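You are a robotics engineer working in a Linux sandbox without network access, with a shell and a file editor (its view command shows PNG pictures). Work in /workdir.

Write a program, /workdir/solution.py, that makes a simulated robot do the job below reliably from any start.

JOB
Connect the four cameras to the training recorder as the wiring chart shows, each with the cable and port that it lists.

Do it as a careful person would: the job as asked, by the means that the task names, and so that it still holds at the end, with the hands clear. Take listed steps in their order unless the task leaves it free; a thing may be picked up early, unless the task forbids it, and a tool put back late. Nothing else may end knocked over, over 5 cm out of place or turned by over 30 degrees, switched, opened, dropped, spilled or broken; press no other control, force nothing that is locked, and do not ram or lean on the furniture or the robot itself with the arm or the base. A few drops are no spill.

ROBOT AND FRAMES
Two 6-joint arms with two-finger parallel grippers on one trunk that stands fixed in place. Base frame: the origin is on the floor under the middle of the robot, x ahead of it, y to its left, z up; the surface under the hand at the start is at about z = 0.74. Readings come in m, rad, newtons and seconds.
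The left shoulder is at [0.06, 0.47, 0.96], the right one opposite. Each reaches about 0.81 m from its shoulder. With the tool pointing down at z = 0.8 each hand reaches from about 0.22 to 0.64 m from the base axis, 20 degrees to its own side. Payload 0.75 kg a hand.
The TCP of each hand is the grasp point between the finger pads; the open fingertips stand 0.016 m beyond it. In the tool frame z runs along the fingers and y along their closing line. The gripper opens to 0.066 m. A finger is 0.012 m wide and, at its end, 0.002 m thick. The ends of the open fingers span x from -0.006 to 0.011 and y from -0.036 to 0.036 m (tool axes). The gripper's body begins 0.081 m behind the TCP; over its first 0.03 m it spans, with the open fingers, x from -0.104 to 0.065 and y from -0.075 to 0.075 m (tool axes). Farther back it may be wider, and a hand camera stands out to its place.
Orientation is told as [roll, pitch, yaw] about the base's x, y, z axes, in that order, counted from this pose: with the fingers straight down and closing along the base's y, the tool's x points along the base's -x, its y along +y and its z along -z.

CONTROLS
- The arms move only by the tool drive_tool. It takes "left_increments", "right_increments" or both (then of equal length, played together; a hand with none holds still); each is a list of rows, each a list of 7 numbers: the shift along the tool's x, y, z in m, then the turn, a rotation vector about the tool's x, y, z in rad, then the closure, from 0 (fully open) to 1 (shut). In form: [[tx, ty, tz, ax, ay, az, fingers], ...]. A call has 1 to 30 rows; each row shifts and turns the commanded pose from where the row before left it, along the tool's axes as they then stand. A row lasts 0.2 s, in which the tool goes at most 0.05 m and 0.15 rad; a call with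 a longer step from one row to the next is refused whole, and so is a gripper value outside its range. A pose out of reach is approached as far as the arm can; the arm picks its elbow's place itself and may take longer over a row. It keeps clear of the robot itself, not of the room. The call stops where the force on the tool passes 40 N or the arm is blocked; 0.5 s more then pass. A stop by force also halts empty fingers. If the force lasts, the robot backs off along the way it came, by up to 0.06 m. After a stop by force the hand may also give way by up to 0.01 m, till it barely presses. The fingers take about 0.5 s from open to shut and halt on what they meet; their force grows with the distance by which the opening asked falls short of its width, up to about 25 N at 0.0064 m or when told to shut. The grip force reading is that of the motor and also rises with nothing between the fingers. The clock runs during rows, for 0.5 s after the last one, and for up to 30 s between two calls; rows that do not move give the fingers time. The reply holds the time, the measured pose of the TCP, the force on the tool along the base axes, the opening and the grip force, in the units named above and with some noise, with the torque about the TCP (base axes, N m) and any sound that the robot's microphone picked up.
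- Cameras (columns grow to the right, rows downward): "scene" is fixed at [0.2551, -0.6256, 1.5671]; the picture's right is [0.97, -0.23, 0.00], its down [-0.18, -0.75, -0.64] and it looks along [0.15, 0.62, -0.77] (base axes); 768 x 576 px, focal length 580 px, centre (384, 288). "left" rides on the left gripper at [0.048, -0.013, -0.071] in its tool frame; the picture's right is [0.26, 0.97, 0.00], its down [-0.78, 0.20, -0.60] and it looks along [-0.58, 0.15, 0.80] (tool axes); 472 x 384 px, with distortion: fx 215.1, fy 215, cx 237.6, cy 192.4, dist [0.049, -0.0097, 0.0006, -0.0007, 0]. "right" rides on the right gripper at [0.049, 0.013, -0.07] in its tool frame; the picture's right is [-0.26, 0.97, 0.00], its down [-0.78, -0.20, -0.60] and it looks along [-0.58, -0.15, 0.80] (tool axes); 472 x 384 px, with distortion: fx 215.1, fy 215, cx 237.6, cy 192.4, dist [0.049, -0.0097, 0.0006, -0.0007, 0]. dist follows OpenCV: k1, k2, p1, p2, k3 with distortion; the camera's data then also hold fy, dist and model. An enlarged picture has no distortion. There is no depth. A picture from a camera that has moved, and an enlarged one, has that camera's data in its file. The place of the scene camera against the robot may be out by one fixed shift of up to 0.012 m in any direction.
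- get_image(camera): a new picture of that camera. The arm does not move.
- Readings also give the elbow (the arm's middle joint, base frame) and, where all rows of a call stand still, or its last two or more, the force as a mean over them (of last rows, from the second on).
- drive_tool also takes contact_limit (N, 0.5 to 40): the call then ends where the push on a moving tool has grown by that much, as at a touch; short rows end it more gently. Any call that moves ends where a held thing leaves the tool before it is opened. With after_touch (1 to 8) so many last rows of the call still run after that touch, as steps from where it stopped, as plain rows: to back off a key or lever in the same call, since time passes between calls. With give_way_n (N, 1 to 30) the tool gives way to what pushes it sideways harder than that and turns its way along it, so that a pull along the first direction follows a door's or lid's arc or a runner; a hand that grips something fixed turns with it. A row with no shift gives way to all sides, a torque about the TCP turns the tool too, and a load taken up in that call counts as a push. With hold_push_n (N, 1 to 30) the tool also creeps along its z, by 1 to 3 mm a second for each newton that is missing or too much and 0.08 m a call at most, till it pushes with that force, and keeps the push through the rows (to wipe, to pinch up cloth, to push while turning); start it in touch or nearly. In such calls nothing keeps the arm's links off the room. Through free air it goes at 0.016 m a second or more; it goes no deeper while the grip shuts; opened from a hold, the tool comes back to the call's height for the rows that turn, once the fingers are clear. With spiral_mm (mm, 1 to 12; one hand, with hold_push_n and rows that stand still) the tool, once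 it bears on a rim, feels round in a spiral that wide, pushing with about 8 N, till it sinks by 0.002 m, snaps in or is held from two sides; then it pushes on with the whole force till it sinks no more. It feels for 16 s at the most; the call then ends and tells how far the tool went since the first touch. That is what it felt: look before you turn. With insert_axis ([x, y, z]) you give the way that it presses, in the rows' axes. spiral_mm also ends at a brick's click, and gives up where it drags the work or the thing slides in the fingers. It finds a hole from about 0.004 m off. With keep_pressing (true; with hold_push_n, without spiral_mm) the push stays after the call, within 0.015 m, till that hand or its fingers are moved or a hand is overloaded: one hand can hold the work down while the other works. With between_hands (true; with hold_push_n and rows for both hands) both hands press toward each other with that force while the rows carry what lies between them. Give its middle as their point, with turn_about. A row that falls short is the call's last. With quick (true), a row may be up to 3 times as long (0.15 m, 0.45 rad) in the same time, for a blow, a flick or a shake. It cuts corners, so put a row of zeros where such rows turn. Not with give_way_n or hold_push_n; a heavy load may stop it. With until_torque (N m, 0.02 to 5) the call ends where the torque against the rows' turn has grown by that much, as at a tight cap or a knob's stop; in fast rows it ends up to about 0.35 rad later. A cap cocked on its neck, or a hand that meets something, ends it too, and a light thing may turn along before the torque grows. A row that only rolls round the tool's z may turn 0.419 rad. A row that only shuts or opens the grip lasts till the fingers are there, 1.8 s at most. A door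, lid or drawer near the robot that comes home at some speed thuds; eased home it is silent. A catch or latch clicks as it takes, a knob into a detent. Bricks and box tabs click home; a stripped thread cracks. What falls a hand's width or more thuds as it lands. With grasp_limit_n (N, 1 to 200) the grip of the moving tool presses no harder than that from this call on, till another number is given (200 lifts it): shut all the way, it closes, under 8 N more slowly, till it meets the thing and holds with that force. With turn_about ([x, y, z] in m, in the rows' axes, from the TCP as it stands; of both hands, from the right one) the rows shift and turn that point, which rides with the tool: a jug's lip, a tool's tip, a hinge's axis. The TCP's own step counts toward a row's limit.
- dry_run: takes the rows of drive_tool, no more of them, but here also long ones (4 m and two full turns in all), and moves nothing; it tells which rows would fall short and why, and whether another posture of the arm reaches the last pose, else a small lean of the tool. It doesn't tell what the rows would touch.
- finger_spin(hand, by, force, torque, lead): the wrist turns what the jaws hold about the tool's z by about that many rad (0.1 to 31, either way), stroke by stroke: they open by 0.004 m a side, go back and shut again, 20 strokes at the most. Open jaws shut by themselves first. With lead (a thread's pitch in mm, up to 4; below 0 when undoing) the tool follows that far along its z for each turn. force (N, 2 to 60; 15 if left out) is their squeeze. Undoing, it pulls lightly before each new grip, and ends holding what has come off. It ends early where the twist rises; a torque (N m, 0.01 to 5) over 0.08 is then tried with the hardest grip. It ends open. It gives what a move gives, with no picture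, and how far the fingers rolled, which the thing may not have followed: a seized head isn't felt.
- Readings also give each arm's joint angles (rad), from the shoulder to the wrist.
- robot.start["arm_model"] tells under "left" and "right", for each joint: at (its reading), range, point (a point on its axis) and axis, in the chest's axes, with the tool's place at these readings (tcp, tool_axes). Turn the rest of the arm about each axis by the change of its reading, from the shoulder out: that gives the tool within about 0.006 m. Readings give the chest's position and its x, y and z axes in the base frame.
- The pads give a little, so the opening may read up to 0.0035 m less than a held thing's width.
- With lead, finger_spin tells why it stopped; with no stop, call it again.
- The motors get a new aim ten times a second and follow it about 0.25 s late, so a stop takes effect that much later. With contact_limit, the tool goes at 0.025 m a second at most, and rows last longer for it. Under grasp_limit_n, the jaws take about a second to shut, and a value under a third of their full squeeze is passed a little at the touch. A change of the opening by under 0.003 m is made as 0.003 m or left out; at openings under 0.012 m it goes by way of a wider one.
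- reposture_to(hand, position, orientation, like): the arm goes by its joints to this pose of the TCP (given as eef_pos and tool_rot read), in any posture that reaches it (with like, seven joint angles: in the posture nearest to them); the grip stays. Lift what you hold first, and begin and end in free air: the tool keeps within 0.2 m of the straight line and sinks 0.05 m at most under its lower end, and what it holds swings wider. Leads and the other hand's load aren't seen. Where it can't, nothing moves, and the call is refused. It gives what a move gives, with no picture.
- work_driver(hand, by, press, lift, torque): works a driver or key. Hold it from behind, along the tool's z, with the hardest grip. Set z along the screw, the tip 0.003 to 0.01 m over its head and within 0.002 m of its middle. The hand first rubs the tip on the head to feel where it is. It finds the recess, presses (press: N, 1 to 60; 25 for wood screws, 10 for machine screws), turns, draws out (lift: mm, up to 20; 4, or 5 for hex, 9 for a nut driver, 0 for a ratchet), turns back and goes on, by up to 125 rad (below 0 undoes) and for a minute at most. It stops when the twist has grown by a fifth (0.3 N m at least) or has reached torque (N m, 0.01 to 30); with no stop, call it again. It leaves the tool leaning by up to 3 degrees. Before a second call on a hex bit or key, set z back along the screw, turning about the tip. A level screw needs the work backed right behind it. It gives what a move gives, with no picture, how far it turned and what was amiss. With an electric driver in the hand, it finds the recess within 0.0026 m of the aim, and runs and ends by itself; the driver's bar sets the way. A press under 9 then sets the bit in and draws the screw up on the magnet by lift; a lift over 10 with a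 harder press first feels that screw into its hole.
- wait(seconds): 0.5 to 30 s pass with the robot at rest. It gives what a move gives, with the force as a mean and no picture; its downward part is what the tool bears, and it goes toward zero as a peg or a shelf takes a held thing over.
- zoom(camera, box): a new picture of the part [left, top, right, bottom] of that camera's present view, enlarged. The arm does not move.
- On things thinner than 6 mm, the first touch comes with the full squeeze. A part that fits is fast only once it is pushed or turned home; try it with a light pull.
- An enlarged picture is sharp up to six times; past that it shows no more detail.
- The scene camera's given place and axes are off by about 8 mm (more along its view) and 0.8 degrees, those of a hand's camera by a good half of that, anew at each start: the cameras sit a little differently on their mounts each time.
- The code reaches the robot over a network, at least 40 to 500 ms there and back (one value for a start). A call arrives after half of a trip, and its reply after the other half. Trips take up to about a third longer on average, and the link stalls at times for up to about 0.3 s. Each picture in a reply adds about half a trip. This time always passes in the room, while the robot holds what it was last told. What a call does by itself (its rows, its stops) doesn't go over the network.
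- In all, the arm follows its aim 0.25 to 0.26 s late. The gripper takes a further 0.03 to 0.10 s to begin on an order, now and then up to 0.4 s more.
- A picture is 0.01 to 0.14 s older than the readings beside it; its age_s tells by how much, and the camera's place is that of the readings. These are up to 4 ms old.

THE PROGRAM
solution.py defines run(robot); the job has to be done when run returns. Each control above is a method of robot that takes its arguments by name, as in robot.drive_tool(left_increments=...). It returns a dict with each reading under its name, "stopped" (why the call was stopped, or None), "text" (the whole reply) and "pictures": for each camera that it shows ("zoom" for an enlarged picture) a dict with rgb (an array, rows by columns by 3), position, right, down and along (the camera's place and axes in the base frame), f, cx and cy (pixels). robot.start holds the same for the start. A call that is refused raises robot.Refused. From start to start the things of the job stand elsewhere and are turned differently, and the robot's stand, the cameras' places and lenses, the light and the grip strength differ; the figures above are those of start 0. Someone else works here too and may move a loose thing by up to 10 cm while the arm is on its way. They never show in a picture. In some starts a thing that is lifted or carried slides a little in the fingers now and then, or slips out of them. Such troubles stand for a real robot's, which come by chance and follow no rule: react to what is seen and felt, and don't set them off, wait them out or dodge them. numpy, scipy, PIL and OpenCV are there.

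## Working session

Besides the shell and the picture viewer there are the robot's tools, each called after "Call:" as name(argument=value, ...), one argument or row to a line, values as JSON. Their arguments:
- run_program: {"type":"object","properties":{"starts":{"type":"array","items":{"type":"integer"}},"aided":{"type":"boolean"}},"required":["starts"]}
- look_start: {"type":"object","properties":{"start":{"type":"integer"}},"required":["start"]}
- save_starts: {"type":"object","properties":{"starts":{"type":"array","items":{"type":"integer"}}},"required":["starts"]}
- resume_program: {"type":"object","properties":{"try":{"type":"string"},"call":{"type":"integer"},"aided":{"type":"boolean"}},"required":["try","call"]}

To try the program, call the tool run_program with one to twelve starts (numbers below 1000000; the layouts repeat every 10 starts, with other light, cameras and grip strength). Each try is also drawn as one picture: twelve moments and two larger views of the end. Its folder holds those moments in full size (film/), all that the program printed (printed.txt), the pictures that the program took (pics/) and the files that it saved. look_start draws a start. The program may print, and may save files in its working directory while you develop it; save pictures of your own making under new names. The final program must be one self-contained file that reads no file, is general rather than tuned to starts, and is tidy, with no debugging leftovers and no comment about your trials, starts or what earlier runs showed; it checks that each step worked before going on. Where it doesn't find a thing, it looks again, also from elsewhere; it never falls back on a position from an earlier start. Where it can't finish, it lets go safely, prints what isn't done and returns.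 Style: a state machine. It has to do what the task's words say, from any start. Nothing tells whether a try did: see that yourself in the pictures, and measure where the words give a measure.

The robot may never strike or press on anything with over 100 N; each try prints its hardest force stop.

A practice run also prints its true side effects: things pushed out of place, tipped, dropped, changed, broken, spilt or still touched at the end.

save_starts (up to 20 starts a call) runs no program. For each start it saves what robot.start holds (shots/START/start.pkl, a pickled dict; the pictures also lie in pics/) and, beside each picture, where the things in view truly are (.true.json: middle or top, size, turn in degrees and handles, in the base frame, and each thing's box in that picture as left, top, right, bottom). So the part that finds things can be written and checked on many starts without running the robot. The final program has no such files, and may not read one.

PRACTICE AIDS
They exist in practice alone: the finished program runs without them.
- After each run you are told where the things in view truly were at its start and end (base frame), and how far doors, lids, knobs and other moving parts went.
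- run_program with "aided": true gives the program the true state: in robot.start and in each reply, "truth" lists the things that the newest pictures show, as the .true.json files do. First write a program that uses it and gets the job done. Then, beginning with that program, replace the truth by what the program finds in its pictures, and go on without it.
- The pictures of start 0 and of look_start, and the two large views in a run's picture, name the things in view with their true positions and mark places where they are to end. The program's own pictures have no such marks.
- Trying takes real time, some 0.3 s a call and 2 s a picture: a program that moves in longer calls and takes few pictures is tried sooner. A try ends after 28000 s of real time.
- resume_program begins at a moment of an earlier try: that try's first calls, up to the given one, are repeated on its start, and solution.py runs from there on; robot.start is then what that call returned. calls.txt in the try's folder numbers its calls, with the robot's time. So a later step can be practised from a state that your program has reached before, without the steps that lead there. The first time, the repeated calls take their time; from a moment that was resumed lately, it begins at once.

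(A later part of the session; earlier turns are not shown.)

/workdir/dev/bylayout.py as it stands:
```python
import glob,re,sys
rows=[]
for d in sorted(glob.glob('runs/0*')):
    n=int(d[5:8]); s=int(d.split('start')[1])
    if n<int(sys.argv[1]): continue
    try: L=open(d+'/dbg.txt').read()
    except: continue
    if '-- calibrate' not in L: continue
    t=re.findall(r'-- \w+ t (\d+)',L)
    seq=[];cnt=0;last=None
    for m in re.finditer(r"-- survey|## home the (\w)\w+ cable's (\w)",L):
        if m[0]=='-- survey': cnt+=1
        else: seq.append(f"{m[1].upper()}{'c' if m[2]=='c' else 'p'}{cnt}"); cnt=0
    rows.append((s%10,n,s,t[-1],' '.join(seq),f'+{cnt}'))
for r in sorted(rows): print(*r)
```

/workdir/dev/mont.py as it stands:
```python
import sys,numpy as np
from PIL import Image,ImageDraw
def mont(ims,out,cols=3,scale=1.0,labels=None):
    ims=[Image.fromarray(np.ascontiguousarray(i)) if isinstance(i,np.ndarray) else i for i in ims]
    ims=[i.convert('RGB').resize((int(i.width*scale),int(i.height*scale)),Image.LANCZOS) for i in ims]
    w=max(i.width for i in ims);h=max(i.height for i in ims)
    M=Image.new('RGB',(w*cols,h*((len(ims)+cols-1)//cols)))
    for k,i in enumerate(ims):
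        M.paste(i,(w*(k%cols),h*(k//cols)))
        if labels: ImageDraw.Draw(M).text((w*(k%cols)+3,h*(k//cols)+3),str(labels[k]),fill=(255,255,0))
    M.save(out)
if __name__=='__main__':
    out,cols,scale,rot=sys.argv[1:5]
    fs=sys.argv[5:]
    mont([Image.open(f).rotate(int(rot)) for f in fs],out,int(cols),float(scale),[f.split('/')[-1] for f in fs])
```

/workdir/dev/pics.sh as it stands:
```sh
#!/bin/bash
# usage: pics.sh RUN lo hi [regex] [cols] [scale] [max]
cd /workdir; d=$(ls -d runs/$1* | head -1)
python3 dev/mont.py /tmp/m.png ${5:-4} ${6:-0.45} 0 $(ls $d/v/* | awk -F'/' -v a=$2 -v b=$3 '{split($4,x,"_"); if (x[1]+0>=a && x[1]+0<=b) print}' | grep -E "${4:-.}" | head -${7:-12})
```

View /tmp/m.png

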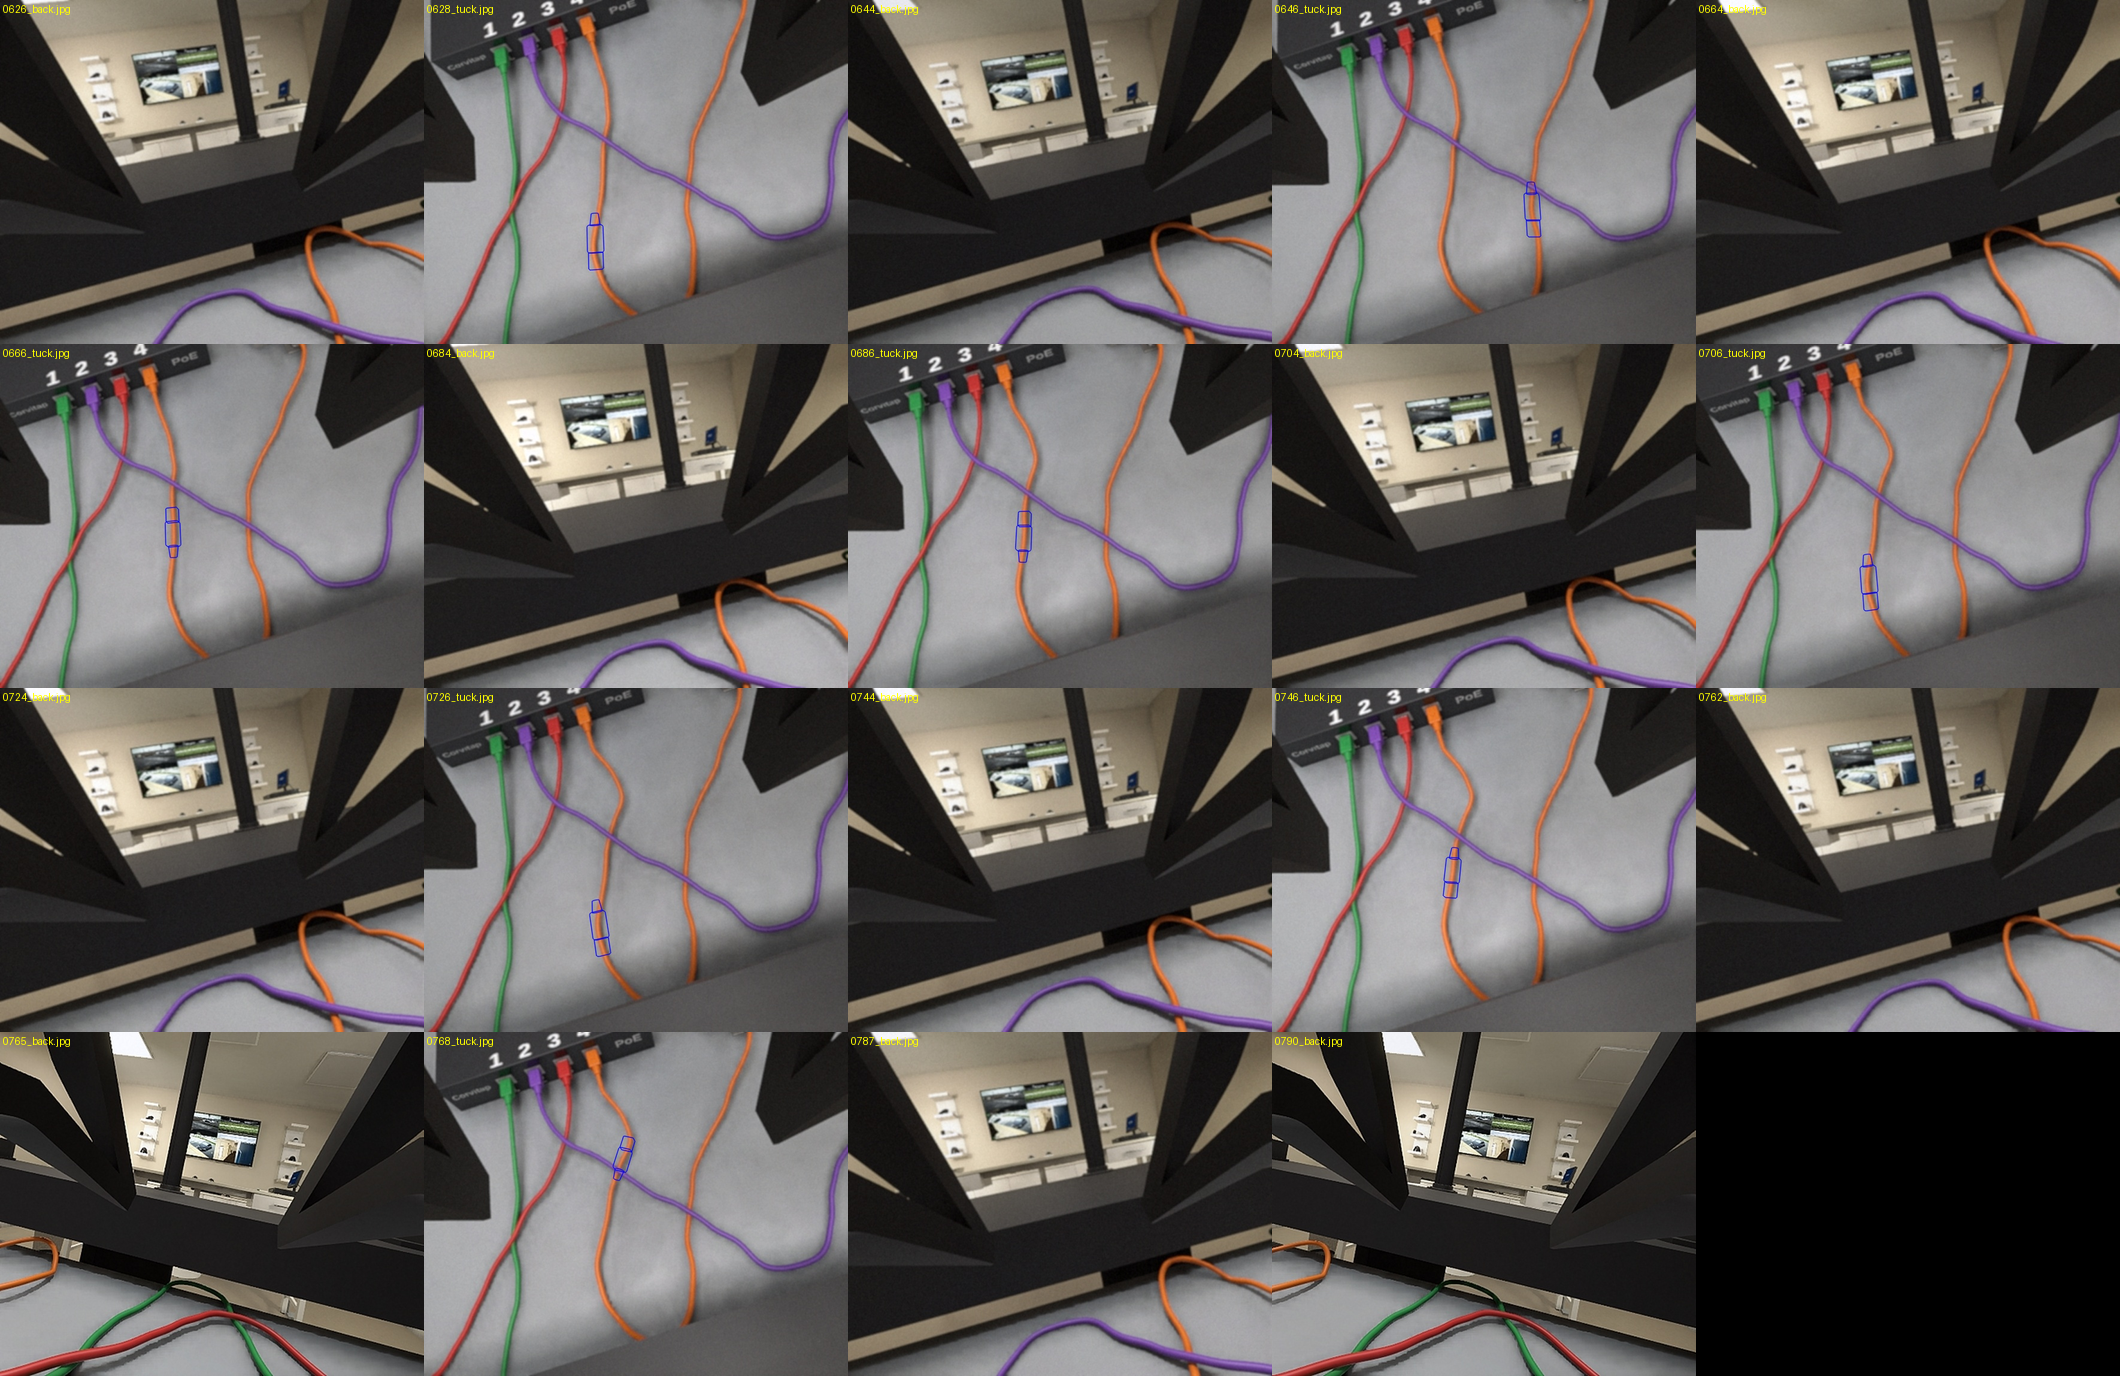

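Call:
run_program(
  starts=[333,353,363,373,383,341,351,361,371,317,305,349],
)

```text
start 333: the program ran to its end; ended at 2046 s after 1365 calls; force stops 7, the hardest at 46 N; side effects: none; picture: runs/068_start333/film.png
truly, at the start (base frame, m): red network cable middle [0.259, 0.229, 0.744]; red plug middle [0.221, 0.047, 0.745], turned 176.0 degrees; red plug middle [0.269, 0.046, 0.745], turned 177.0 degrees; green network cable middle [0.324, -0.207, 0.744]; green plug middle [0.359, -0.03, 0.745], turned -15.0 degrees; green plug middle [0.395, -0.035, 0.745], turned -19.0 degrees; orange network cable middle [0.335, 0.279, 0.744]; orange plug middle [0.394, 0.105, 0.745], turned -156.0 degrees; orange plug middle [0.437, 0.125, 0.745], turned -153.0 degrees; purple network cable middle [0.236, -0.256, 0.744]; purple plug middle [0.196, -0.071, 0.745], turned 8.0 degrees; purple plug middle [0.241, -0.078, 0.745], turned 7.0 degrees
truly, at the end (base frame, m): red network cable middle [0.304, 0.18, 0.752]; red plug middle [0.457, -0.008, 0.772], turned -90.0 degrees; red plug middle [0.457, 0.379, 0.772], turned -88.0 degrees; green network cable middle [0.278, 0.152, 0.754]; green plug middle [0.457, 0.245, 0.772], turned -89.0 degrees; green plug middle [0.457, 0.064, 0.772], turned -91.0 degrees; orange network cable middle [0.295, -0.083, 0.754]; orange plug middle [0.457, -0.225, 0.772], turned -91.0 degrees; orange plug middle [0.457, -0.044, 0.772], turned -90.0 degrees; purple network cable middle [0.371, -0.161, 0.762]; purple plug middle [0.454, -0.359, 0.772], turned -92.0 degrees

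start 353: the program ran to its end; ended at 2073 s after 1438 calls; force stops 1, the hardest at 40 N; side effects: cw purple cable b is still touched; picture: runs/068_start353/film.png
truly, at the start (base frame, m): red network cable middle [0.259, 0.229, 0.744]; red plug middle [0.221, 0.047, 0.745], turned 176.0 degrees; red plug middle [0.269, 0.046, 0.745], turned 177.0 degrees; green network cable middle [0.324, -0.207, 0.744]; green plug middle [0.359, -0.03, 0.745], turned -15.0 degrees; green plug middle [0.395, -0.035, 0.745], turned -19.0 degrees; orange network cable middle [0.335, 0.279, 0.744]; orange plug middle [0.394, 0.105, 0.745], turned -156.0 degrees; orange plug middle [0.437, 0.125, 0.745], turned -153.0 degrees; purple network cable middle [0.236, -0.256, 0.744]; purple plug middle [0.196, -0.071, 0.745], turned 8.0 degrees; purple plug middle [0.241, -0.078, 0.745], turned 7.0 degrees
truly, at the end (base frame, m): red network cable middle [0.304, 0.186, 0.753]; red plug middle [0.456, -0.008, 0.772], turned -89.0 degrees; red plug middle [0.457, 0.38, 0.772], turned -90.0 degrees; green network cable middle [0.284, 0.12, 0.753]; green plug middle [0.457, 0.245, 0.772], turned -88.0 degrees; green plug middle [0.457, 0.064, 0.772], turned -89.0 degrees; orange network cable middle [0.31, -0.069, 0.754]; orange plug middle [0.457, -0.225, 0.772], turned -91.0 degrees; orange plug middle [0.457, -0.043, 0.772], turned -92.0 degrees
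Not done: the purple cable's camera is not connected.
Not done: the purple cable's recorder port is not connected.

start 363: the program ran to its end; ended at 1220 s after 822 calls; force stops 1, the hardest at 40 N; side effects: none; picture: runs/068_start363/film.png
truly, at the start (base frame, m): red network cable middle [0.259, 0.229, 0.744]; red plug middle [0.221, 0.047, 0.745], turned 176.0 degrees; red plug middle [0.269, 0.046, 0.745], turned 177.0 degrees; green network cable middle [0.324, -0.207, 0.744]; green plug middle [0.359, -0.03, 0.745], turned -15.0 degrees; green plug middle [0.395, -0.035, 0.745], turned -19.0 degrees; orange network cable middle [0.335, 0.279, 0.744]; orange plug middle [0.394, 0.105, 0.745], turned -156.0 degrees; orange plug middle [0.437, 0.125, 0.745], turned -153.0 degrees; purple network cable middle [0.236, -0.256, 0.744]; purple plug middle [0.196, -0.071, 0.745], turned 8.0 degrees; purple plug middle [0.241, -0.078, 0.745], turned 7.0 degrees
truly, at the end (base frame, m): red network cable middle [0.352, 0.152, 0.758]; red plug middle [0.456, -0.008, 0.772], turned -91.0 degrees; red plug middle [0.457, 0.38, 0.772], turned -89.0 degrees; green network cable middle [0.279, 0.158, 0.752]; green plug middle [0.457, 0.245, 0.772], turned -88.0 degrees; green plug middle [0.457, 0.064, 0.772], turned -90.0 degrees; orange network cable middle [0.28, -0.131, 0.751]; orange plug middle [0.457, -0.225, 0.772], turned -91.0 degrees; orange plug middle [0.457, -0.044, 0.772], turned -90.0 degrees; purple network cable middle [0.317, -0.175, 0.752]; purple plug middle [0.457, 0.028, 0.772], turned -90.0 degrees; purple plug middle [0.457, -0.36, 0.772], turned -90.0 degrees

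start 373: the program ran to its end; ended at 1190 s after 643 calls; force stops 7, the hardest at 40 N; side effects: none; picture: runs/068_start373/film.png
truly, at the start (base frame, m): red network cable middle [0.259, 0.229, 0.744]; red plug middle [0.221, 0.047, 0.745], turned 176.0 degrees; red plug middle [0.269, 0.046, 0.745], turned 177.0 degrees; green network cable middle [0.324, -0.207, 0.744]; green plug middle [0.359, -0.03, 0.745], turned -15.0 degrees; green plug middle [0.395, -0.035, 0.745], turned -19.0 degrees; orange network cable middle [0.335, 0.279, 0.744]; orange plug middle [0.394, 0.105, 0.745], turned -156.0 degrees; orange plug middle [0.437, 0.125, 0.745], turned -153.0 degrees; purple network cable middle [0.236, -0.256, 0.744]; purple plug middle [0.196, -0.071, 0.745], turned 8.0 degrees; purple plug middle [0.241, -0.078, 0.745], turned 7.0 degrees
truly, at the end (base frame, m): red network cable middle [0.305, 0.185, 0.751]; red plug middle [0.457, -0.008, 0.772], turned -91.0 degrees; red plug middle [0.457, 0.38, 0.772], turned -89.0 degrees; green network cable middle [0.279, 0.161, 0.754]; green plug middle [0.457, 0.245, 0.772], turned -89.0 degrees; green plug middle [0.457, 0.064, 0.772], turned -90.0 degrees; orange network cable middle [0.279, -0.126, 0.754]; orange plug middle [0.457, -0.225, 0.772], turned -90.0 degrees; orange plug middle [0.457, -0.044, 0.772], turned -90.0 degrees; purple network cable middle [0.304, -0.167, 0.752]; purple plug middle [0.457, -0.36, 0.772], turned -91.0 degrees; teal t-shirt middle [0.321, -0.736, 0.786], its own corners (two of the hem, then the upper outer ends) [[0.364, -0.638, 0.742], [0.345, -0.67, 0.741], [0.281, -0.64, 0.771], [0.296, -0.64, 0.744]], the middle of its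 top edge [0.3, -0.795, 0.819], 12% lying open

start 383: the program ran to its end; ended at 916 s after 577 calls; force stops 1, the hardest at 40 N; side effects: none; picture: runs/068_start383/film.png
truly, at the start (base frame, m): red network cable middle [0.259, 0.229, 0.744]; red plug middle [0.221, 0.047, 0.745], turned 176.0 degrees; red plug middle [0.269, 0.046, 0.745], turned 177.0 degrees; green network cable middle [0.324, -0.207, 0.744]; green plug middle [0.359, -0.03, 0.745], turned -15.0 degrees; green plug middle [0.395, -0.035, 0.745], turned -19.0 degrees; orange network cable middle [0.335, 0.279, 0.744]; orange plug middle [0.394, 0.105, 0.745], turned -156.0 degrees; orange plug middle [0.437, 0.125, 0.745], turned -153.0 degrees; purple network cable middle [0.236, -0.256, 0.744]; purple plug middle [0.241, -0.078, 0.745], turned 7.0 degrees
truly, at the end (base frame, m): red network cable middle [0.304, 0.186, 0.753]; red plug middle [0.457, -0.008, 0.772], turned -90.0 degrees; red plug middle [0.457, 0.38, 0.772], turned -89.0 degrees; green network cable middle [0.287, 0.112, 0.753]; green plug middle [0.457, 0.245, 0.772], turned -89.0 degrees; green plug middle [0.457, 0.064, 0.772], turned -88.0 degrees; orange network cable middle [0.294, -0.076, 0.753]; orange plug middle [0.456, -0.224, 0.772], turned -92.0 degrees; orange plug middle [0.457, -0.044, 0.772], turned -91.0 degrees; purple network cable middle [0.303, -0.166, 0.752]; purple plug middle [0.456, 0.028, 0.772], turned -89.0 degrees; purple plug middle [0.457, -0.36, 0.772], turned -91.0 degrees

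start 341: the program ran to its end; ended at 1307 s after 706 calls; force stops 1, the hardest at 40 N; side effects: none; picture: runs/068_start341/film.png
truly, at the start (base frame, m): red network cable middle [0.252, 0.33, 0.743]; red plug middle [0.213, 0.15, 0.745], turned 175.0 degrees; red plug middle [0.26, 0.146, 0.745], turned 175.0 degrees; green network cable middle [0.324, -0.177, 0.744]; green plug middle [0.292, 0.003, 0.745], turned 5.0 degrees; green plug middle [0.34, 0.008, 0.745], turned 2.0 degrees; orange network cable middle [0.307, 0.268, 0.743]; orange plug middle [0.305, 0.084, 0.745], turned -146.0 degrees; orange plug middle [0.345, 0.11, 0.745], turned -146.0 degrees; purple network cable middle [0.266, -0.307, 0.744]; purple plug middle [0.208, -0.122, 0.745], turned 12.0 degrees; purple plug middle [0.242, -0.141, 0.745], turned 23.0 degrees
truly, at the end (base frame, m): red network cable middle [0.304, 0.184, 0.755]; red plug middle [0.457, -0.008, 0.772], turned -90.0 degrees; red plug middle [0.457, 0.38, 0.772], turned -89.0 degrees; green network cable middle [0.301, 0.148, 0.753]; green plug middle [0.457, 0.245, 0.772], turned -89.0 degrees; green plug middle [0.457, 0.064, 0.772], turned -90.0 degrees; orange network cable middle [0.285, -0.105, 0.751]; orange plug middle [0.456, -0.225, 0.772], turned -91.0 degrees; orange plug middle [0.457, -0.044, 0.772], turned -90.0 degrees; purple network cable middle [0.303, -0.166, 0.753]; purple plug middle [0.457, 0.028, 0.772], turned -89.0 degrees; purple plug middle [0.457, -0.36, 0.772], turned -91.0 degrees; teal t-shirt middle [0.321, -0.736, 0.786], its own corners (two of the hem, then the upper outer ends) [[0.364, -0.638, 0.742], [0.345, -0.67, 0.741], [0.281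, -0.64, 0.771], [0.296, -0.64, 0.744]], the middle of its top edge [0.3, -0.795, 0.819], 12% lying open

start 351: the program ran to its end; ended at 1021 s after 630 calls; force stops 0; side effects: none; picture: runs/068_start351/film.png
truly, at the start (base frame, m): red network cable middle [0.252, 0.33, 0.743]; red plug middle [0.213, 0.15, 0.745], turned 175.0 degrees; red plug middle [0.26, 0.146, 0.745], turned 175.0 degrees; green network cable middle [0.324, -0.177, 0.744]; green plug middle [0.292, 0.003, 0.745], turned 5.0 degrees; green plug middle [0.34, 0.008, 0.745], turned 2.0 degrees; orange network cable middle [0.307, 0.268, 0.743]; orange plug middle [0.305, 0.084, 0.745], turned -146.0 degrees; orange plug middle [0.345, 0.11, 0.745], turned -146.0 degrees; purple network cable middle [0.266, -0.307, 0.744]; purple plug middle [0.208, -0.122, 0.745], turned 12.0 degrees; purple plug middle [0.242, -0.141, 0.745], turned 23.0 degrees
truly, at the end (base frame, m): red network cable middle [0.304, 0.183, 0.754]; red plug middle [0.457, -0.008, 0.772], turned -91.0 degrees; red plug middle [0.457, 0.38, 0.772], turned -89.0 degrees; green network cable middle [0.292, 0.102, 0.751]; green plug middle [0.457, 0.244, 0.772], turned -88.0 degrees; green plug middle [0.457, 0.064, 0.772], turned -91.0 degrees; orange network cable middle [0.298, -0.081, 0.752]; orange plug middle [0.457, -0.224, 0.772], turned -92.0 degrees; orange plug middle [0.457, -0.044, 0.772], turned -89.0 degrees; purple network cable middle [0.303, -0.162, 0.753]; purple plug middle [0.457, 0.028, 0.772], turned -89.0 degrees; purple plug middle [0.457, -0.36, 0.772], turned -91.0 degrees; teal t-shirt middle [0.321, -0.736, 0.786], its own corners (two of the hem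, then the upper outer ends) [[0.364, -0.638, 0.742], [0.345, -0.67, 0.741], [0.281, -0.64, 0.771], [0.296, -0.64, 0.744]], the middle of its top edge [0.3, -0.795, 0.819], 12% lying open

start 361: the program ran to its end; ended at 999 s after 585 calls; force stops 1, the hardest at 40 N; side effects: none; picture: runs/068_start361/film.png
truly, at the start (base frame, m): red network cable middle [0.252, 0.33, 0.743]; red plug middle [0.213, 0.151, 0.745], turned 175.0 degrees; red plug middle [0.26, 0.146, 0.745], turned 175.0 degrees; green network cable middle [0.324, -0.177, 0.744]; green plug middle [0.292, 0.003, 0.745], turned 5.0 degrees; green plug middle [0.34, 0.008, 0.745], turned 2.0 degrees; orange network cable middle [0.307, 0.268, 0.743]; orange plug middle [0.305, 0.084, 0.745], turned -146.0 degrees; orange plug middle [0.345, 0.11, 0.745], turned -146.0 degrees; purple network cable middle [0.266, -0.307, 0.744]; purple plug middle [0.208, -0.122, 0.745], turned 12.0 degrees; purple plug middle [0.242, -0.141, 0.745], turned 23.0 degrees
truly, at the end (base frame, m): red network cable middle [0.306, 0.191, 0.753]; red plug middle [0.457, -0.008, 0.772], turned -91.0 degrees; red plug middle [0.457, 0.38, 0.772], turned -89.0 degrees; green network cable middle [0.384, 0.096, 0.756]; green plug middle [0.457, 0.064, 0.772], turned -90.0 degrees; green plug middle [0.457, 0.245, 0.772], turned -89.0 degrees; orange network cable middle [0.316, -0.063, 0.753]; orange plug middle [0.457, -0.225, 0.772], turned -91.0 degrees; orange plug middle [0.456, -0.043, 0.772], turned -92.0 degrees; purple network cable middle [0.307, -0.143, 0.754]; purple plug middle [0.457, 0.028, 0.772], turned -90.0 degrees; purple plug middle [0.457, -0.36,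 0.772], turned -91.0 degrees; teal t-shirt middle [0.321, -0.736, 0.786], its own corners (two of the hem, then the upper outer ends) [[0.364, -0.638, 0.742], [0.346, -0.67, 0.741], [0.281, -0.639, 0.771], [0.296, -0.64, 0.744]], the middle of its top edge [0.3, -0.795, 0.819], 12% lying open

start 371: the program ran to its end; ended at 2915 s after 1932 calls; force stops 3, the hardest at 54 N; side effects: none; picture: runs/068_start371/film.png
truly, at the start (base frame, m): red network cable middle [0.252, 0.33, 0.743]; red plug middle [0.213, 0.151, 0.745], turned 175.0 degrees; red plug middle [0.26, 0.146, 0.745], turned 175.0 degrees; green network cable middle [0.324, -0.177, 0.744]; green plug middle [0.292, 0.003, 0.745], turned 5.0 degrees; green plug middle [0.34, 0.008, 0.745], turned 2.0 degrees; orange network cable middle [0.307, 0.268, 0.743]; orange plug middle [0.305, 0.084, 0.745], turned -146.0 degrees; orange plug middle [0.345, 0.11, 0.745], turned -146.0 degrees; purple network cable middle [0.266, -0.307, 0.744]; purple plug middle [0.208, -0.122, 0.745], turned 12.0 degrees; purple plug middle [0.242, -0.141, 0.745], turned 23.0 degrees
truly, at the end (base frame, m): red network cable middle [0.305, 0.187, 0.754]; red plug middle [0.457, -0.008, 0.772], turned -90.0 degrees; red plug middle [0.457, 0.38, 0.772], turned -89.0 degrees; green network cable middle [0.306, 0.125, 0.753]; green plug middle [0.457, 0.245, 0.772], turned -89.0 degrees; green plug middle [0.457, 0.064, 0.772], turned -90.0 degrees; orange network cable middle [0.284, -0.104, 0.752]; orange plug middle [0.457, -0.225, 0.772], turned -90.0 degrees; orange plug middle [0.457, -0.044, 0.772], turned -90.0 degrees; purple network cable middle [0.256, -0.351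, 0.747]; purple plug middle [0.173, -0.142, 0.746], turned 10.0 degrees; purple plug middle [0.457, -0.36, 0.772], turned -91.0 degrees
Not done: the orange cable's camera is not connected.
Not done: the purple cable's camera is not connected.
Not done: the purple cable's recorder port is not connected.

start 317: the program ran to its end; ended at 807 s after 510 calls; force stops 0; side effects: none; picture: runs/068_start317/film.png
truly, at the start (base frame, m): red network cable middle [0.272, 0.256, 0.743]; red plug middle [0.222, 0.079, 0.745], turned 172.0 degrees; red plug middle [0.27, 0.072, 0.745], turned 172.0 degrees; green network cable middle [0.429, -0.196, 0.743]; green plug middle [0.393, -0.043, 0.745], turned 38.0 degrees; green plug middle [0.431, -0.013, 0.745], turned 38.0 degrees; orange network cable middle [0.412, 0.297, 0.744]; orange plug middle [0.38, 0.119, 0.745], turned 175.0 degrees; orange plug middle [0.428, 0.115, 0.745], turned 175.0 degrees; purple network cable middle [0.259, -0.359, 0.743]; purple plug middle [0.232, -0.177, 0.745], turned 1.0 degrees; purple plug middle [0.28, -0.176, 0.745], turned 1.0 degrees
truly, at the end (base frame, m): red network cable middle [0.303, 0.185, 0.753]; red plug middle [0.457, -0.008, 0.772], turned -91.0 degrees; red plug middle [0.457, 0.379, 0.772], turned -88.0 degrees; green network cable middle [0.421, 0.143, 0.754]; green plug middle [0.457, 0.245, 0.772], turned -91.0 degrees; green plug middle [0.457, 0.064, 0.772], turned -90.0 degrees; orange network cable middle [0.377, -0.047, 0.757]; orange plug middle [0.457, -0.225, 0.772], turned -91.0 degrees; orange plug middle [0.457, -0.044, 0.772], turned 90.0 degrees; purple network cable middle [0.304, -0.166, 0.754];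 purple plug middle [0.457, 0.028, 0.772], turned -90.0 degrees; purple plug middle [0.457, -0.36, 0.772], turned -90.0 degrees

start 305: the program ran to its end; ended at 914 s after 539 calls; force stops 2, the hardest at 40 N; side effects: none; picture: runs/068_start305/film.png
truly, at the start (base frame, m): red network cable middle [0.364, 0.34, 0.743]; red plug middle [0.297, 0.169, 0.745], turned 166.0 degrees; red plug middle [0.344, 0.157, 0.745], turned 166.0 degrees; green network cable middle [0.455, -0.222, 0.743]; green plug middle [0.439, -0.039, 0.745], turned -3.0 degrees; green plug middle [0.487, -0.041, 0.745], turned -3.0 degrees; orange network cable middle [0.447, 0.273, 0.743]; orange plug middle [0.401, 0.094, 0.745], turned 173.0 degrees; orange plug middle [0.448, 0.088, 0.745], turned 173.0 degrees; purple network cable middle [0.325, -0.27, 0.743]; purple plug middle [0.35, -0.088, 0.745], turned -16.0 degrees; purple plug middle [0.397, -0.101, 0.745], turned -16.0 degrees
truly, at the end (base frame, m): red network cable middle [0.354, 0.187, 0.754]; red plug middle [0.507, -0.008, 0.772], turned -90.0 degrees; red plug middle [0.507, 0.38, 0.772], turned -89.0 degrees; green network cable middle [0.329, 0.162, 0.751]; green plug middle [0.507, 0.245, 0.772], turned -90.0 degrees; green plug middle [0.507, 0.064, 0.772], turned -90.0 degrees; orange network cable middle [0.329, -0.129, 0.753]; orange plug middle [0.507, -0.225, 0.772], turned -91.0 degrees; orange plug middle [0.507, -0.044, 0.772], turned -90.0 degrees; purple network cable middle [0.354, -0.168, 0.753]; purple plug middle [0.507, 0.028, 0.772], turned -90.0 degrees; purple plug middle [0.507, -0.36, 0.772], turned -90.0 degrees

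start 349: the program ran to its end; ended at 1090 s after 607 calls; force stops 1, the hardest at 40 N; side effects: none; picture: runs/068_start349/film.png
truly, at the start (base frame, m): red network cable middle [0.222, 0.334, 0.744]; red plug middle [0.184, 0.15, 0.745], turned 177.0 degrees; red plug middle [0.227, 0.155, 0.745], turned 173.0 degrees; green network cable middle [0.388, -0.323, 0.743]; green plug middle [0.375, -0.149, 0.745], turned 12.0 degrees; green plug middle [0.422, -0.139, 0.745], turned 12.0 degrees; orange network cable middle [0.32, 0.281, 0.744]; orange plug middle [0.38, 0.107, 0.745], turned -156.0 degrees; orange plug middle [0.422, 0.128, 0.745], turned -152.0 degrees; purple network cable middle [0.282, -0.201, 0.743]; purple plug middle [0.291, -0.017, 0.745], turned -10.0 degrees; purple plug middle [0.338, -0.026, 0.745], turned -10.0 degrees
truly, at the end (base frame, m): red network cable middle [0.304, 0.186, 0.752]; red plug middle [0.457, -0.008, 0.772], turned -90.0 degrees; red plug middle [0.457, 0.38, 0.772], turned -89.0 degrees; green network cable middle [0.312, 0.095, 0.759]; green plug middle [0.457, 0.245, 0.772], turned -89.0 degrees; green plug middle [0.457, 0.063, 0.772], turned -88.0 degrees; orange network cable middle [0.279, -0.127, 0.753]; orange plug middle [0.457, -0.225, 0.772], turned -91.0 degrees; orange plug middle [0.457, -0.044, 0.772], turned -89.0 degrees; purple network cable middle [0.304, -0.167, 0.751]; purple plug middle [0.457, 0.028, 0.772], turned -90.0 degrees; purple plug middle [0.457, -0.36, 0.772], turned -91.0 degrees
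```

```bash
cd /workdir; python3 dev/bylayout.py 68; grep -H MISHAP -A12 runs/068*/dbg.txt | head -30; for s in 353 371 333; do python3 dev/brief.py 068_start$s | cut -c1-150 | head -48; done
```

```text
1 68 341 1302 Pc5 Rc1 Oc3 Gc2 Pp3 Op2 Rp1 Gp2 +1
1 68 351 1017 Pc5 Rc1 Oc2 Gc1 Pp2 Op2 Rp2 Gp3 +1
1 68 361 995 Pc5 Rc1 Oc2 Gc1 Pp1 Op1 Rp1 Gp2 +1
1 68 371 2913 Pc5 Rc1 Oc2 Gc2 Op4 Rp2 Gp1 +27
3 68 333 2042 Rc6 Gc1 Pc1 Oc2 Gp5 Op3 Rp1 Pp17 Rp5 +1
3 68 353 2070 Rc6 Gc2 Oc11 Op13 Gp2 Rp1 +8
3 68 363 1217 Rc6 Gc1 Pc1 Oc2 Op2 Rp1 Gp2 Pp10 +1
3 68 373 1185 Rc6 Gc1 Pc1 Oc3 Op2 Rp1 Gp2 Pp1 +1
3 68 383 912 Rc6 Gc1 Pc1 Oc2 Gp2 Op2 Pp1 Rp1 +1
5 68 305 909 Rc1 Pc1 Oc2 Gc2 Op1 Gp2 Rp1 Pp2 +1
7 68 317 803 Pc1 Rc1 Oc2 Gc2 Gp1 Op3 Rp1 Pp1 +1
9 68 349 1084 Rc4 Pc2 Oc2 Gc2 Gp2 Op2 Pp2 Rp1 +1
== 068_start353
 order ['red','green','purple','orange'] [['orange','red'],['purple','green']]
66 Rc L (25,0,0) r [.272 .037] -92 g l >(394.35.1-67.7)
89 Oc L (25,0,0) r [.4 .094] -68 g l >(337.161.4-77.7)
118 Pc R (25,0,9) r [.241 -.069] 96 g l >(40.5-9.967.5)
146 Rc L (21,0,0) d21 [.393 .052] -64 g l e HOME
185 Gc L (25,-30,-9) d25 [.367 -.023] 72 g l RG >(365.2-5.29.1) g l RG >(381.428.37.8) g
234 Gc L (25,0,0) d25 [.428 .016] -4 g l e HOME
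275 Pc R (21,0,0) d21 [.347 -.043] 56 g l >(41.-4.45.)
298 Pc R (25,0,0) r [.408 -.039] 44 g l >(41.-30.-45.)
326 Pc R (25,0,0) r [.413 -.291] -32 g l >(37.-36.-45.)
348 Pc R (25,0,0) r [.37 -.358] -36 g l >(41.-22.15.)
371 Pc R (25,0,0) r [.408 -.218] 4 g l >(41.-14.3.)
393 Pc R (25,0,0) r [.407 -.141] 24 g l >(33.-2.75.)
415 tug Pc R 1 (8,0,0) [.34 -.015] 56. w.0032 >(41.4.45.)
435 Pc R (21,0,0) d21 [.417 .045] 36 g l >(27.-24.-9.)
475 Oc L (25,0,0) r [.334 .067] -80 g l >(35.-8.-75.)
504 Oc R (21,0,0) d21 [.35 -.08] -76 g l !stop give up >(41.-14.-6.)
528 Oc R (21,0,0) d21 [.35 -.071] -76 g l e HOME
584 tug Op L 7 (8,0,0) [.462 .034] -36. w.0038 >(41.-4.-45.)
607 rake Rp L [.204 .026] -100
618 rake Rp L [.206 .027] -100
627 tug Op R 9 (8,0,12) [.491 -.166] -6. w.004 >(41.-12.-75.)
649 tug Op R 7 (8,0,12) [.488 -.159] -56. w.004 >(33.-12.-9.)
670 Op R (40,0,9) d40 [.441 -.211] -80 g l give up >(37.-32.-9.)
715 Op R (25,0,0) d25 [.283 -.342] 80
725 Op R (25,-30,-9) d25 [.246 -.112] -68
742 Op R (25,-30,-17) d25 [.242 -.112] -60
769 Op R (25,-30,-9) d25 [.243 -.107] -76
796 Op R (25,-30,-9) d25 [.243 -.106] -76
823 tug Op R 1 (8,0,-12) [.215 -.275] -117.3
849 tug Op R 1 (-30,25,0) [.24 -.115] -7. w.0079 >(33.-4.-3.)
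869 Op R (25,0,0) d25 [.328 -.104] -32 g l e HOME
928 Gp R (25,0,0) r [.34 -.244] -68 g l >(41.4.45.)
951 Gp L (25,0,0) d25 [.42 .025] 28 g l e HOME
1006 Rp L (40,-30,-9) d40 [.237 .059] -80 g l e !stop HOME INSPECT unplugged Pc INSPECT unplugged Pc INSPECT unplugged Pc INSPECT unplugged Pc INSPECT
== 068_start371
 order ['purple','red','orange','green'] [['green','purple']]
77 Gc R (25,0,0) r [.283 .015] 96 g l >(38.914.875.1)
100 Pc R (25,15,0) r [.233 -.117] 116 g l >(31.4-97.982.1)
123 Gc R (25,0,0) r [.379 .024] 72 g l >(27.941.997.)
150 Pc R (21,0,0) d21 [.304 -.092] 84 g l e HOME
189 Rc L (21,0,0) d21 [.252 .144] -96 g l e HOME
230 Oc L (21,0,0) r [.297 .079] -56 g l >(41.-8.-6.)
253 Oc R (25,0,0) d25 [.403 -.076] -52 g l e HOME
295 Gc R (25,0,0) r [.265 .041] 100 g l >(29.8.9.)
323 Gc L (25,0,0) d25 [.289 .083] 92 g l e HOME
362 tug Pp R 1 (8,25,36) [.223 -.156] 76. w.0
378 rake Pp R [.209 -.148] 80
389 rake Pp R [.216 -.149] 81
400 rake Pp R [.215 -.149] 81
419 rake Pp R [.206 -.146] 80
430 rake Pp R [.212 -.147] 80
440 rake Pp R [.213 -.147] 80
459 Op R (32,0,0) d32 [.444 -.179] -12 g l e HOME
500 Rp L (32,-30,-17) d32 [.221 .202] -76 g l e not home [26.2 4. 27.5] give up >(37.2.-15.)
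555 Rp R (32,15,0) d32 [.374 .011] -40 g l e HOME
600 Gp L (25,-15,0) d25 [.379 .322] 80 g l e HOME
655 rake Pp R [.204 -.147] 80
666 rake Pp R [.208 -.146] 80
676 rake Pp R [.208 -.146] 80
711 tug Pp R 7 (8,0,-12) [.185 -.49 ] -148.5 !stop w.0039 >(27.-36.-12.)
750 rake Pp R [.198 -.149] 96
761 rake Pp R [.203 -.149] 97
772 rake Pp R [.204 -.148] 94
807 tug Pp R 12 (8,0,36) [.197 -.148] 88. w.0 !stop
841 tug Pp R 9 (8,25,36) [.197 -.148] 10. w.0
875 rake Pp R [.198 -.148] 88
886 rake Pp R [.202 -.148] 91
896 rake Pp R [.203 -.148] 90
931 rake Pp R [.194 -.147] 92
942 rake Pp R [.2 -.148] 91
953 rake Pp R [.199 -.148] 91
988 rake Pp R [.19 -.148] 92
999 rake Pp R [.195 -.147] 92
1009 rake Pp R [.195 -.147] 92
1044 rake Pp R [.187 -.146] 92
1055 rake Pp R [.192 -.147] 92
1065 rake Pp R [.19 -.147] 93
1100 rake Pp R [.18 -.146] 96
1111 rake Pp R [.186 -.146] 95
1122 rake Pp R [.186 -.146] 95
1156 rake Pp R [.177 -.147] 96
1167 rake Pp R [.182 -.146] 96
== 068_start333
 order ['red','green','purple','orange'] [['orange','red'],['purple','green']]
66 Rc L (25,0,0) r [.271 .036] -96 g l >(395.349.9-67.2)
90 Oc L (25,0,0) r [.399 .097] -64 g l >(338.63.5-77.1)
119 Pc R (25,0,9) r [.241 -.068] 96 g l >(399.-9.567.6)
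149 Rc L (21,0,0) d21 [.392 .054] -64 g l e HOME
187 Gc L (25,-30,-9) d25 [.366 -.021] 72 g l e HOME
228 Pc R (25,0,0) d25 [.417 -.106] 16 g l e HOME
268 Oc L (25,0,0) r [.337 .073] -76 g l >(35.-8.-75.)
294 Oc R (25,0,0) d25 [.35 -.077] -72 g l e HOME
340 rake Rp L [.207 .069] -88
351 rake Rp L [.209 .064] -90
361 Op L (32,30,0) r [.456 .057] -60 g l >(41.-4.-45.)
387 Op R (32,42,0) d32 [.456 -.081] -68 g l RG >(431.-78.7-5.9) g !stop !stop !stop !stop l !stop
428 Gp R (25,-30,-17) r [.22 -.256] -88 g l >(39.-8.-15.)
455 Gp L (25,0,0) d25 [.392 -.079] -28 g l e HOME
496 Op R (25,54,0) d25 [.459 -.106] -64 g l RG >(431.2-12.9-53.2) g
524 tug Op R 5 (8,0,0) [.472 -.14 ] -48. w.0036 >(39.-12.-6.)
547 Op R (25,0,0) d25 [.445 -.121] -40 g l e HOME
587 Rp L (32,0,0) d32 [.275 .067] -80 g l e HOME
645 tug Pp R 1 (25,0,-12) [.18 -.395] -156. w.0039 >(27.-36.-12.)
684 tug Pp R 7 (8,0,0) [.185 -.35 ] -177.8 w.0036 >(29.-36.-12.) !stop
723 tug Pp R 5 (8,0,0) [.2 -.27] 153.7 w.0003
756 tug Pp R 7 (8,0,0) [.195 -.27 ] 153.4 w.0008
789 tug Pp R 1 (25,0,0) [.195 -.27 ] 175.8
819 tug Pp R 3 (25,0,0) [.195 -.27 ] 16. w.0
853 tug Pp R 9 (8,0,0) [.195 -.265] 151.7 w.0013
887 tug Pp R 12 (8,0,0) [.2 -.26] 167.4 w.007 >(33.-14.105.)
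926 Pp R (40,0,0) d40 [.361 -.269] 84
952 Pp R (40,0,0) d40 [.36 -.269] 84
978 tug Pp R 15 (8,0,0) [.195 -.27 ] 159.1
1004 tug Pp R 5 (8,0,0) [.2 -.27] 153.6 w.0029 >(27.-26.12.)
1043 tug Pp R 12 (8,0,0) [.195 -.295] 174.1 w.0031 >(27.-36.-12.)
1082 tug Pp R 3 (25,0,0) [.18 -.24] -153.4 w.0039 >(29.-14.-105.)
1104 Pp L (32,-54,9) d32 [.433 .007] 44 g l >(37.6.75.) !stop
1127 Pp L (25,-54,0) d25 [.432 .008] 28 g l RG >(371.7-19.81.3) g
1154 Pp L (25,0,-17) d25 [.376 .003] 40 g l e HOME INSPECT unplugged Rp
1231 tug Rp L 7 (8,0,0) [.469 -.029] -36. w.0003
1248 tug Rp L 9 (8,0,0) [.464 -.034] -44. w.001
1263 tug Rp L 22 (8,0,0) [.46 -.036] -28. w.0039 >(31.-12.-105.)
1284 Rp R (25,15,0) d25 [.399 -.113] -84 g l RG >(398.8-11.6-5.4) g l e HOME INSPECT
```

```bash
cd /workdir; awk -F'[][]' '$2>=358 && $2<=460' runs/068_start371/dbg.txt | cut -c1-170 | grep -v "^\[[0-9]*\] --" | head -60; dev/pics.sh 068_start371 360 460 "rake|lying|tug" 5 0.5 25
```

```text
[359] survey left 0 0.11 [('green', 0.4, 0.377, 0.318, 80), ('red', 0, 0.219, 0.198, -76)]
[361] survey left 0 -0.11 [('orange', 0, 0.444, -0.184, -16), ('purple', 0.2, 0.223, -0.156, 72)]
[362] ## tug the purple cable's recorder port right 1 (8, 25, 36) [ 0.223 -0.156] [ 212.9 -186.4  745.5] ypr [76.  0.  0.] 164.1
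[370] tug width 0.0 24.7 [ 0.6  2.8 -0.8 -6.3  4.3  2.3]
[370] ## let go
[376] survey right 0 -0.11 [('orange', 0, 0.445, -0.18, -12), ('purple', 0, 0.209, -0.148, 80)]
[378] survey right 0 0.11 [('green', 0, 0.378, 0.326, 80), ('red', 1.0, 0.22, 0.204, -76)]
[378] ## rake the purple cable's recorder port right [ 0.209 -0.148] 80 8.2
[380] lying 167 0.95 [ 215.6 -149.   743.9] ypr [80.7 -0.1 -0.4]
[384] on [1.3 0.8 3.7] [ 208.  -187.3  760.8] ypr [ -2.4  37.9 179.8] [ 209.5 -190.7  753.9] ypr [ -0.   35.  178.9]
[385] low [-0.1  0.6  3.6] [-2.8, -2.4, 8.1]
[387] raked [55.1 -0.6  0.4]
[389] ## rake the purple cable's recorder port right [ 0.216 -0.149] 81 8.2
[391] lying 165 0.94 [ 214.6 -148.8  744.1] ypr [80.6  0.  -0.4]
[395] on [1.6 0.7 3.6] [ 204.6 -202.8  760.9] ypr [  -2.1   38.  -180. ] [ 206.2 -206.5  754.2] ypr [  0.4  35.2 179.1]
[396] low [-0.   0.5  3.4] [-2.5, -3.8, 12.0]
[398] raked [56.1 -0.4 -0.2]
[400] ## rake the purple cable's recorder port right [ 0.215 -0.149] 81 8.2
[402] lying 159 0.94 [ 213.3 -147.8  744. ] ypr [81.3  0.  -0.3]
[406] on [1.  0.3 3.1] [ 205.8 -186.7  760.4] ypr [ -2.3  38.  179.8] [ 207.3 -190.1  753.5] ypr [  0.1  35.1 178.9]
[407] low [0.1 0.2 2.9] [-2.2, -8.2, 14.6]
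[409] raked [53.1  1.3  0.1]
[411] ## let go
[415] survey right 0 -0.11 [('orange', 0, 0.445, -0.181, -16), ('purple', 0, 0.206, -0.146, 80)]
[417] survey right 0 0.11 [('green', 0, 0.378, 0.327, 80), ('red', 1.1, 0.22, 0.204, -76)]
[419] survey right -0.1 0 [('red', 0.6, 0.221, 0.207, -72), ('purple', 0.6, 0.208, -0.144, 80)]
[419] ## rake the purple cable's recorder port right [ 0.206 -0.146] 80 13.7
[421] lying 165 0.94 [ 212.4 -147.3  744.2] ypr [80.4 -0.  -0.5]
[425] on [ 1.  -0.   4.1] [ 204.3 -186.4  761.4] ypr [ -2.2  38.  179.9] [ 205.8 -189.8  754.5] ypr [  0.2  35.1 179. ]
[426] low [-0.  -0.1  3.7] [-2.6, -5.8, 9.4]
[428] raked [58.6 -0.  -0.1]
[430] ## rake the purple cable's recorder port right [ 0.212 -0.147] 80 13.7
[432] lying 170 0.94 [ 212.7 -146.6  744. ] ypr [79.5  0.  -0.3]
[435] on [1.1 0.7 3.8] [ 201.2 -200.6  761. ] ypr [  -2.   38. -180.] [ 202.8 -204.3  754.3] ypr [  0.5  35.2 179.1]
[436] low [0.  0.4 3.7] [3.5, 3.5, 10.9]
[438] raked [54.3 -0.5 -0.2]
[440] ## rake the purple cable's recorder port right [ 0.213 -0.147] 80 13.7
[442] lying 163 0.94 [ 210.9 -146.5  744.3] ypr [80.8  0.  -0.4]
[446] on [1.7 0.2 2.9] [ 203.8 -185.4  760.3] ypr [  -2.2   37.8 -180. ] [ 205.3 -188.8  753.5] ypr [  0.2  34.8 179.1]
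[447] low [-0.1 -0.   2.5] [-5.8, -9.2, 16.0]
[449] raked [52.2 -0.  -0.4]
[451] ## let go
[455] survey right 0 -0.11 [('orange', 0, 0.444, -0.179, -12), ('purple', 0, 0.204, -0.144, 80)]
[457] survey right 0 0.11 [('green', 0, 0.379, 0.327, 80), ('red', 1.3, 0.22, 0.204, -76)]
[459] survey right -0.1 0 [('red', 1.0, 0.22, 0.207, -76), ('purple', 0.6, 0.205, -0.143, 80)]
[459] ## pick the orange cable's recorder port right (32, 0, 0) direct32 [ 0.444 -0.179] -12 119.0
```

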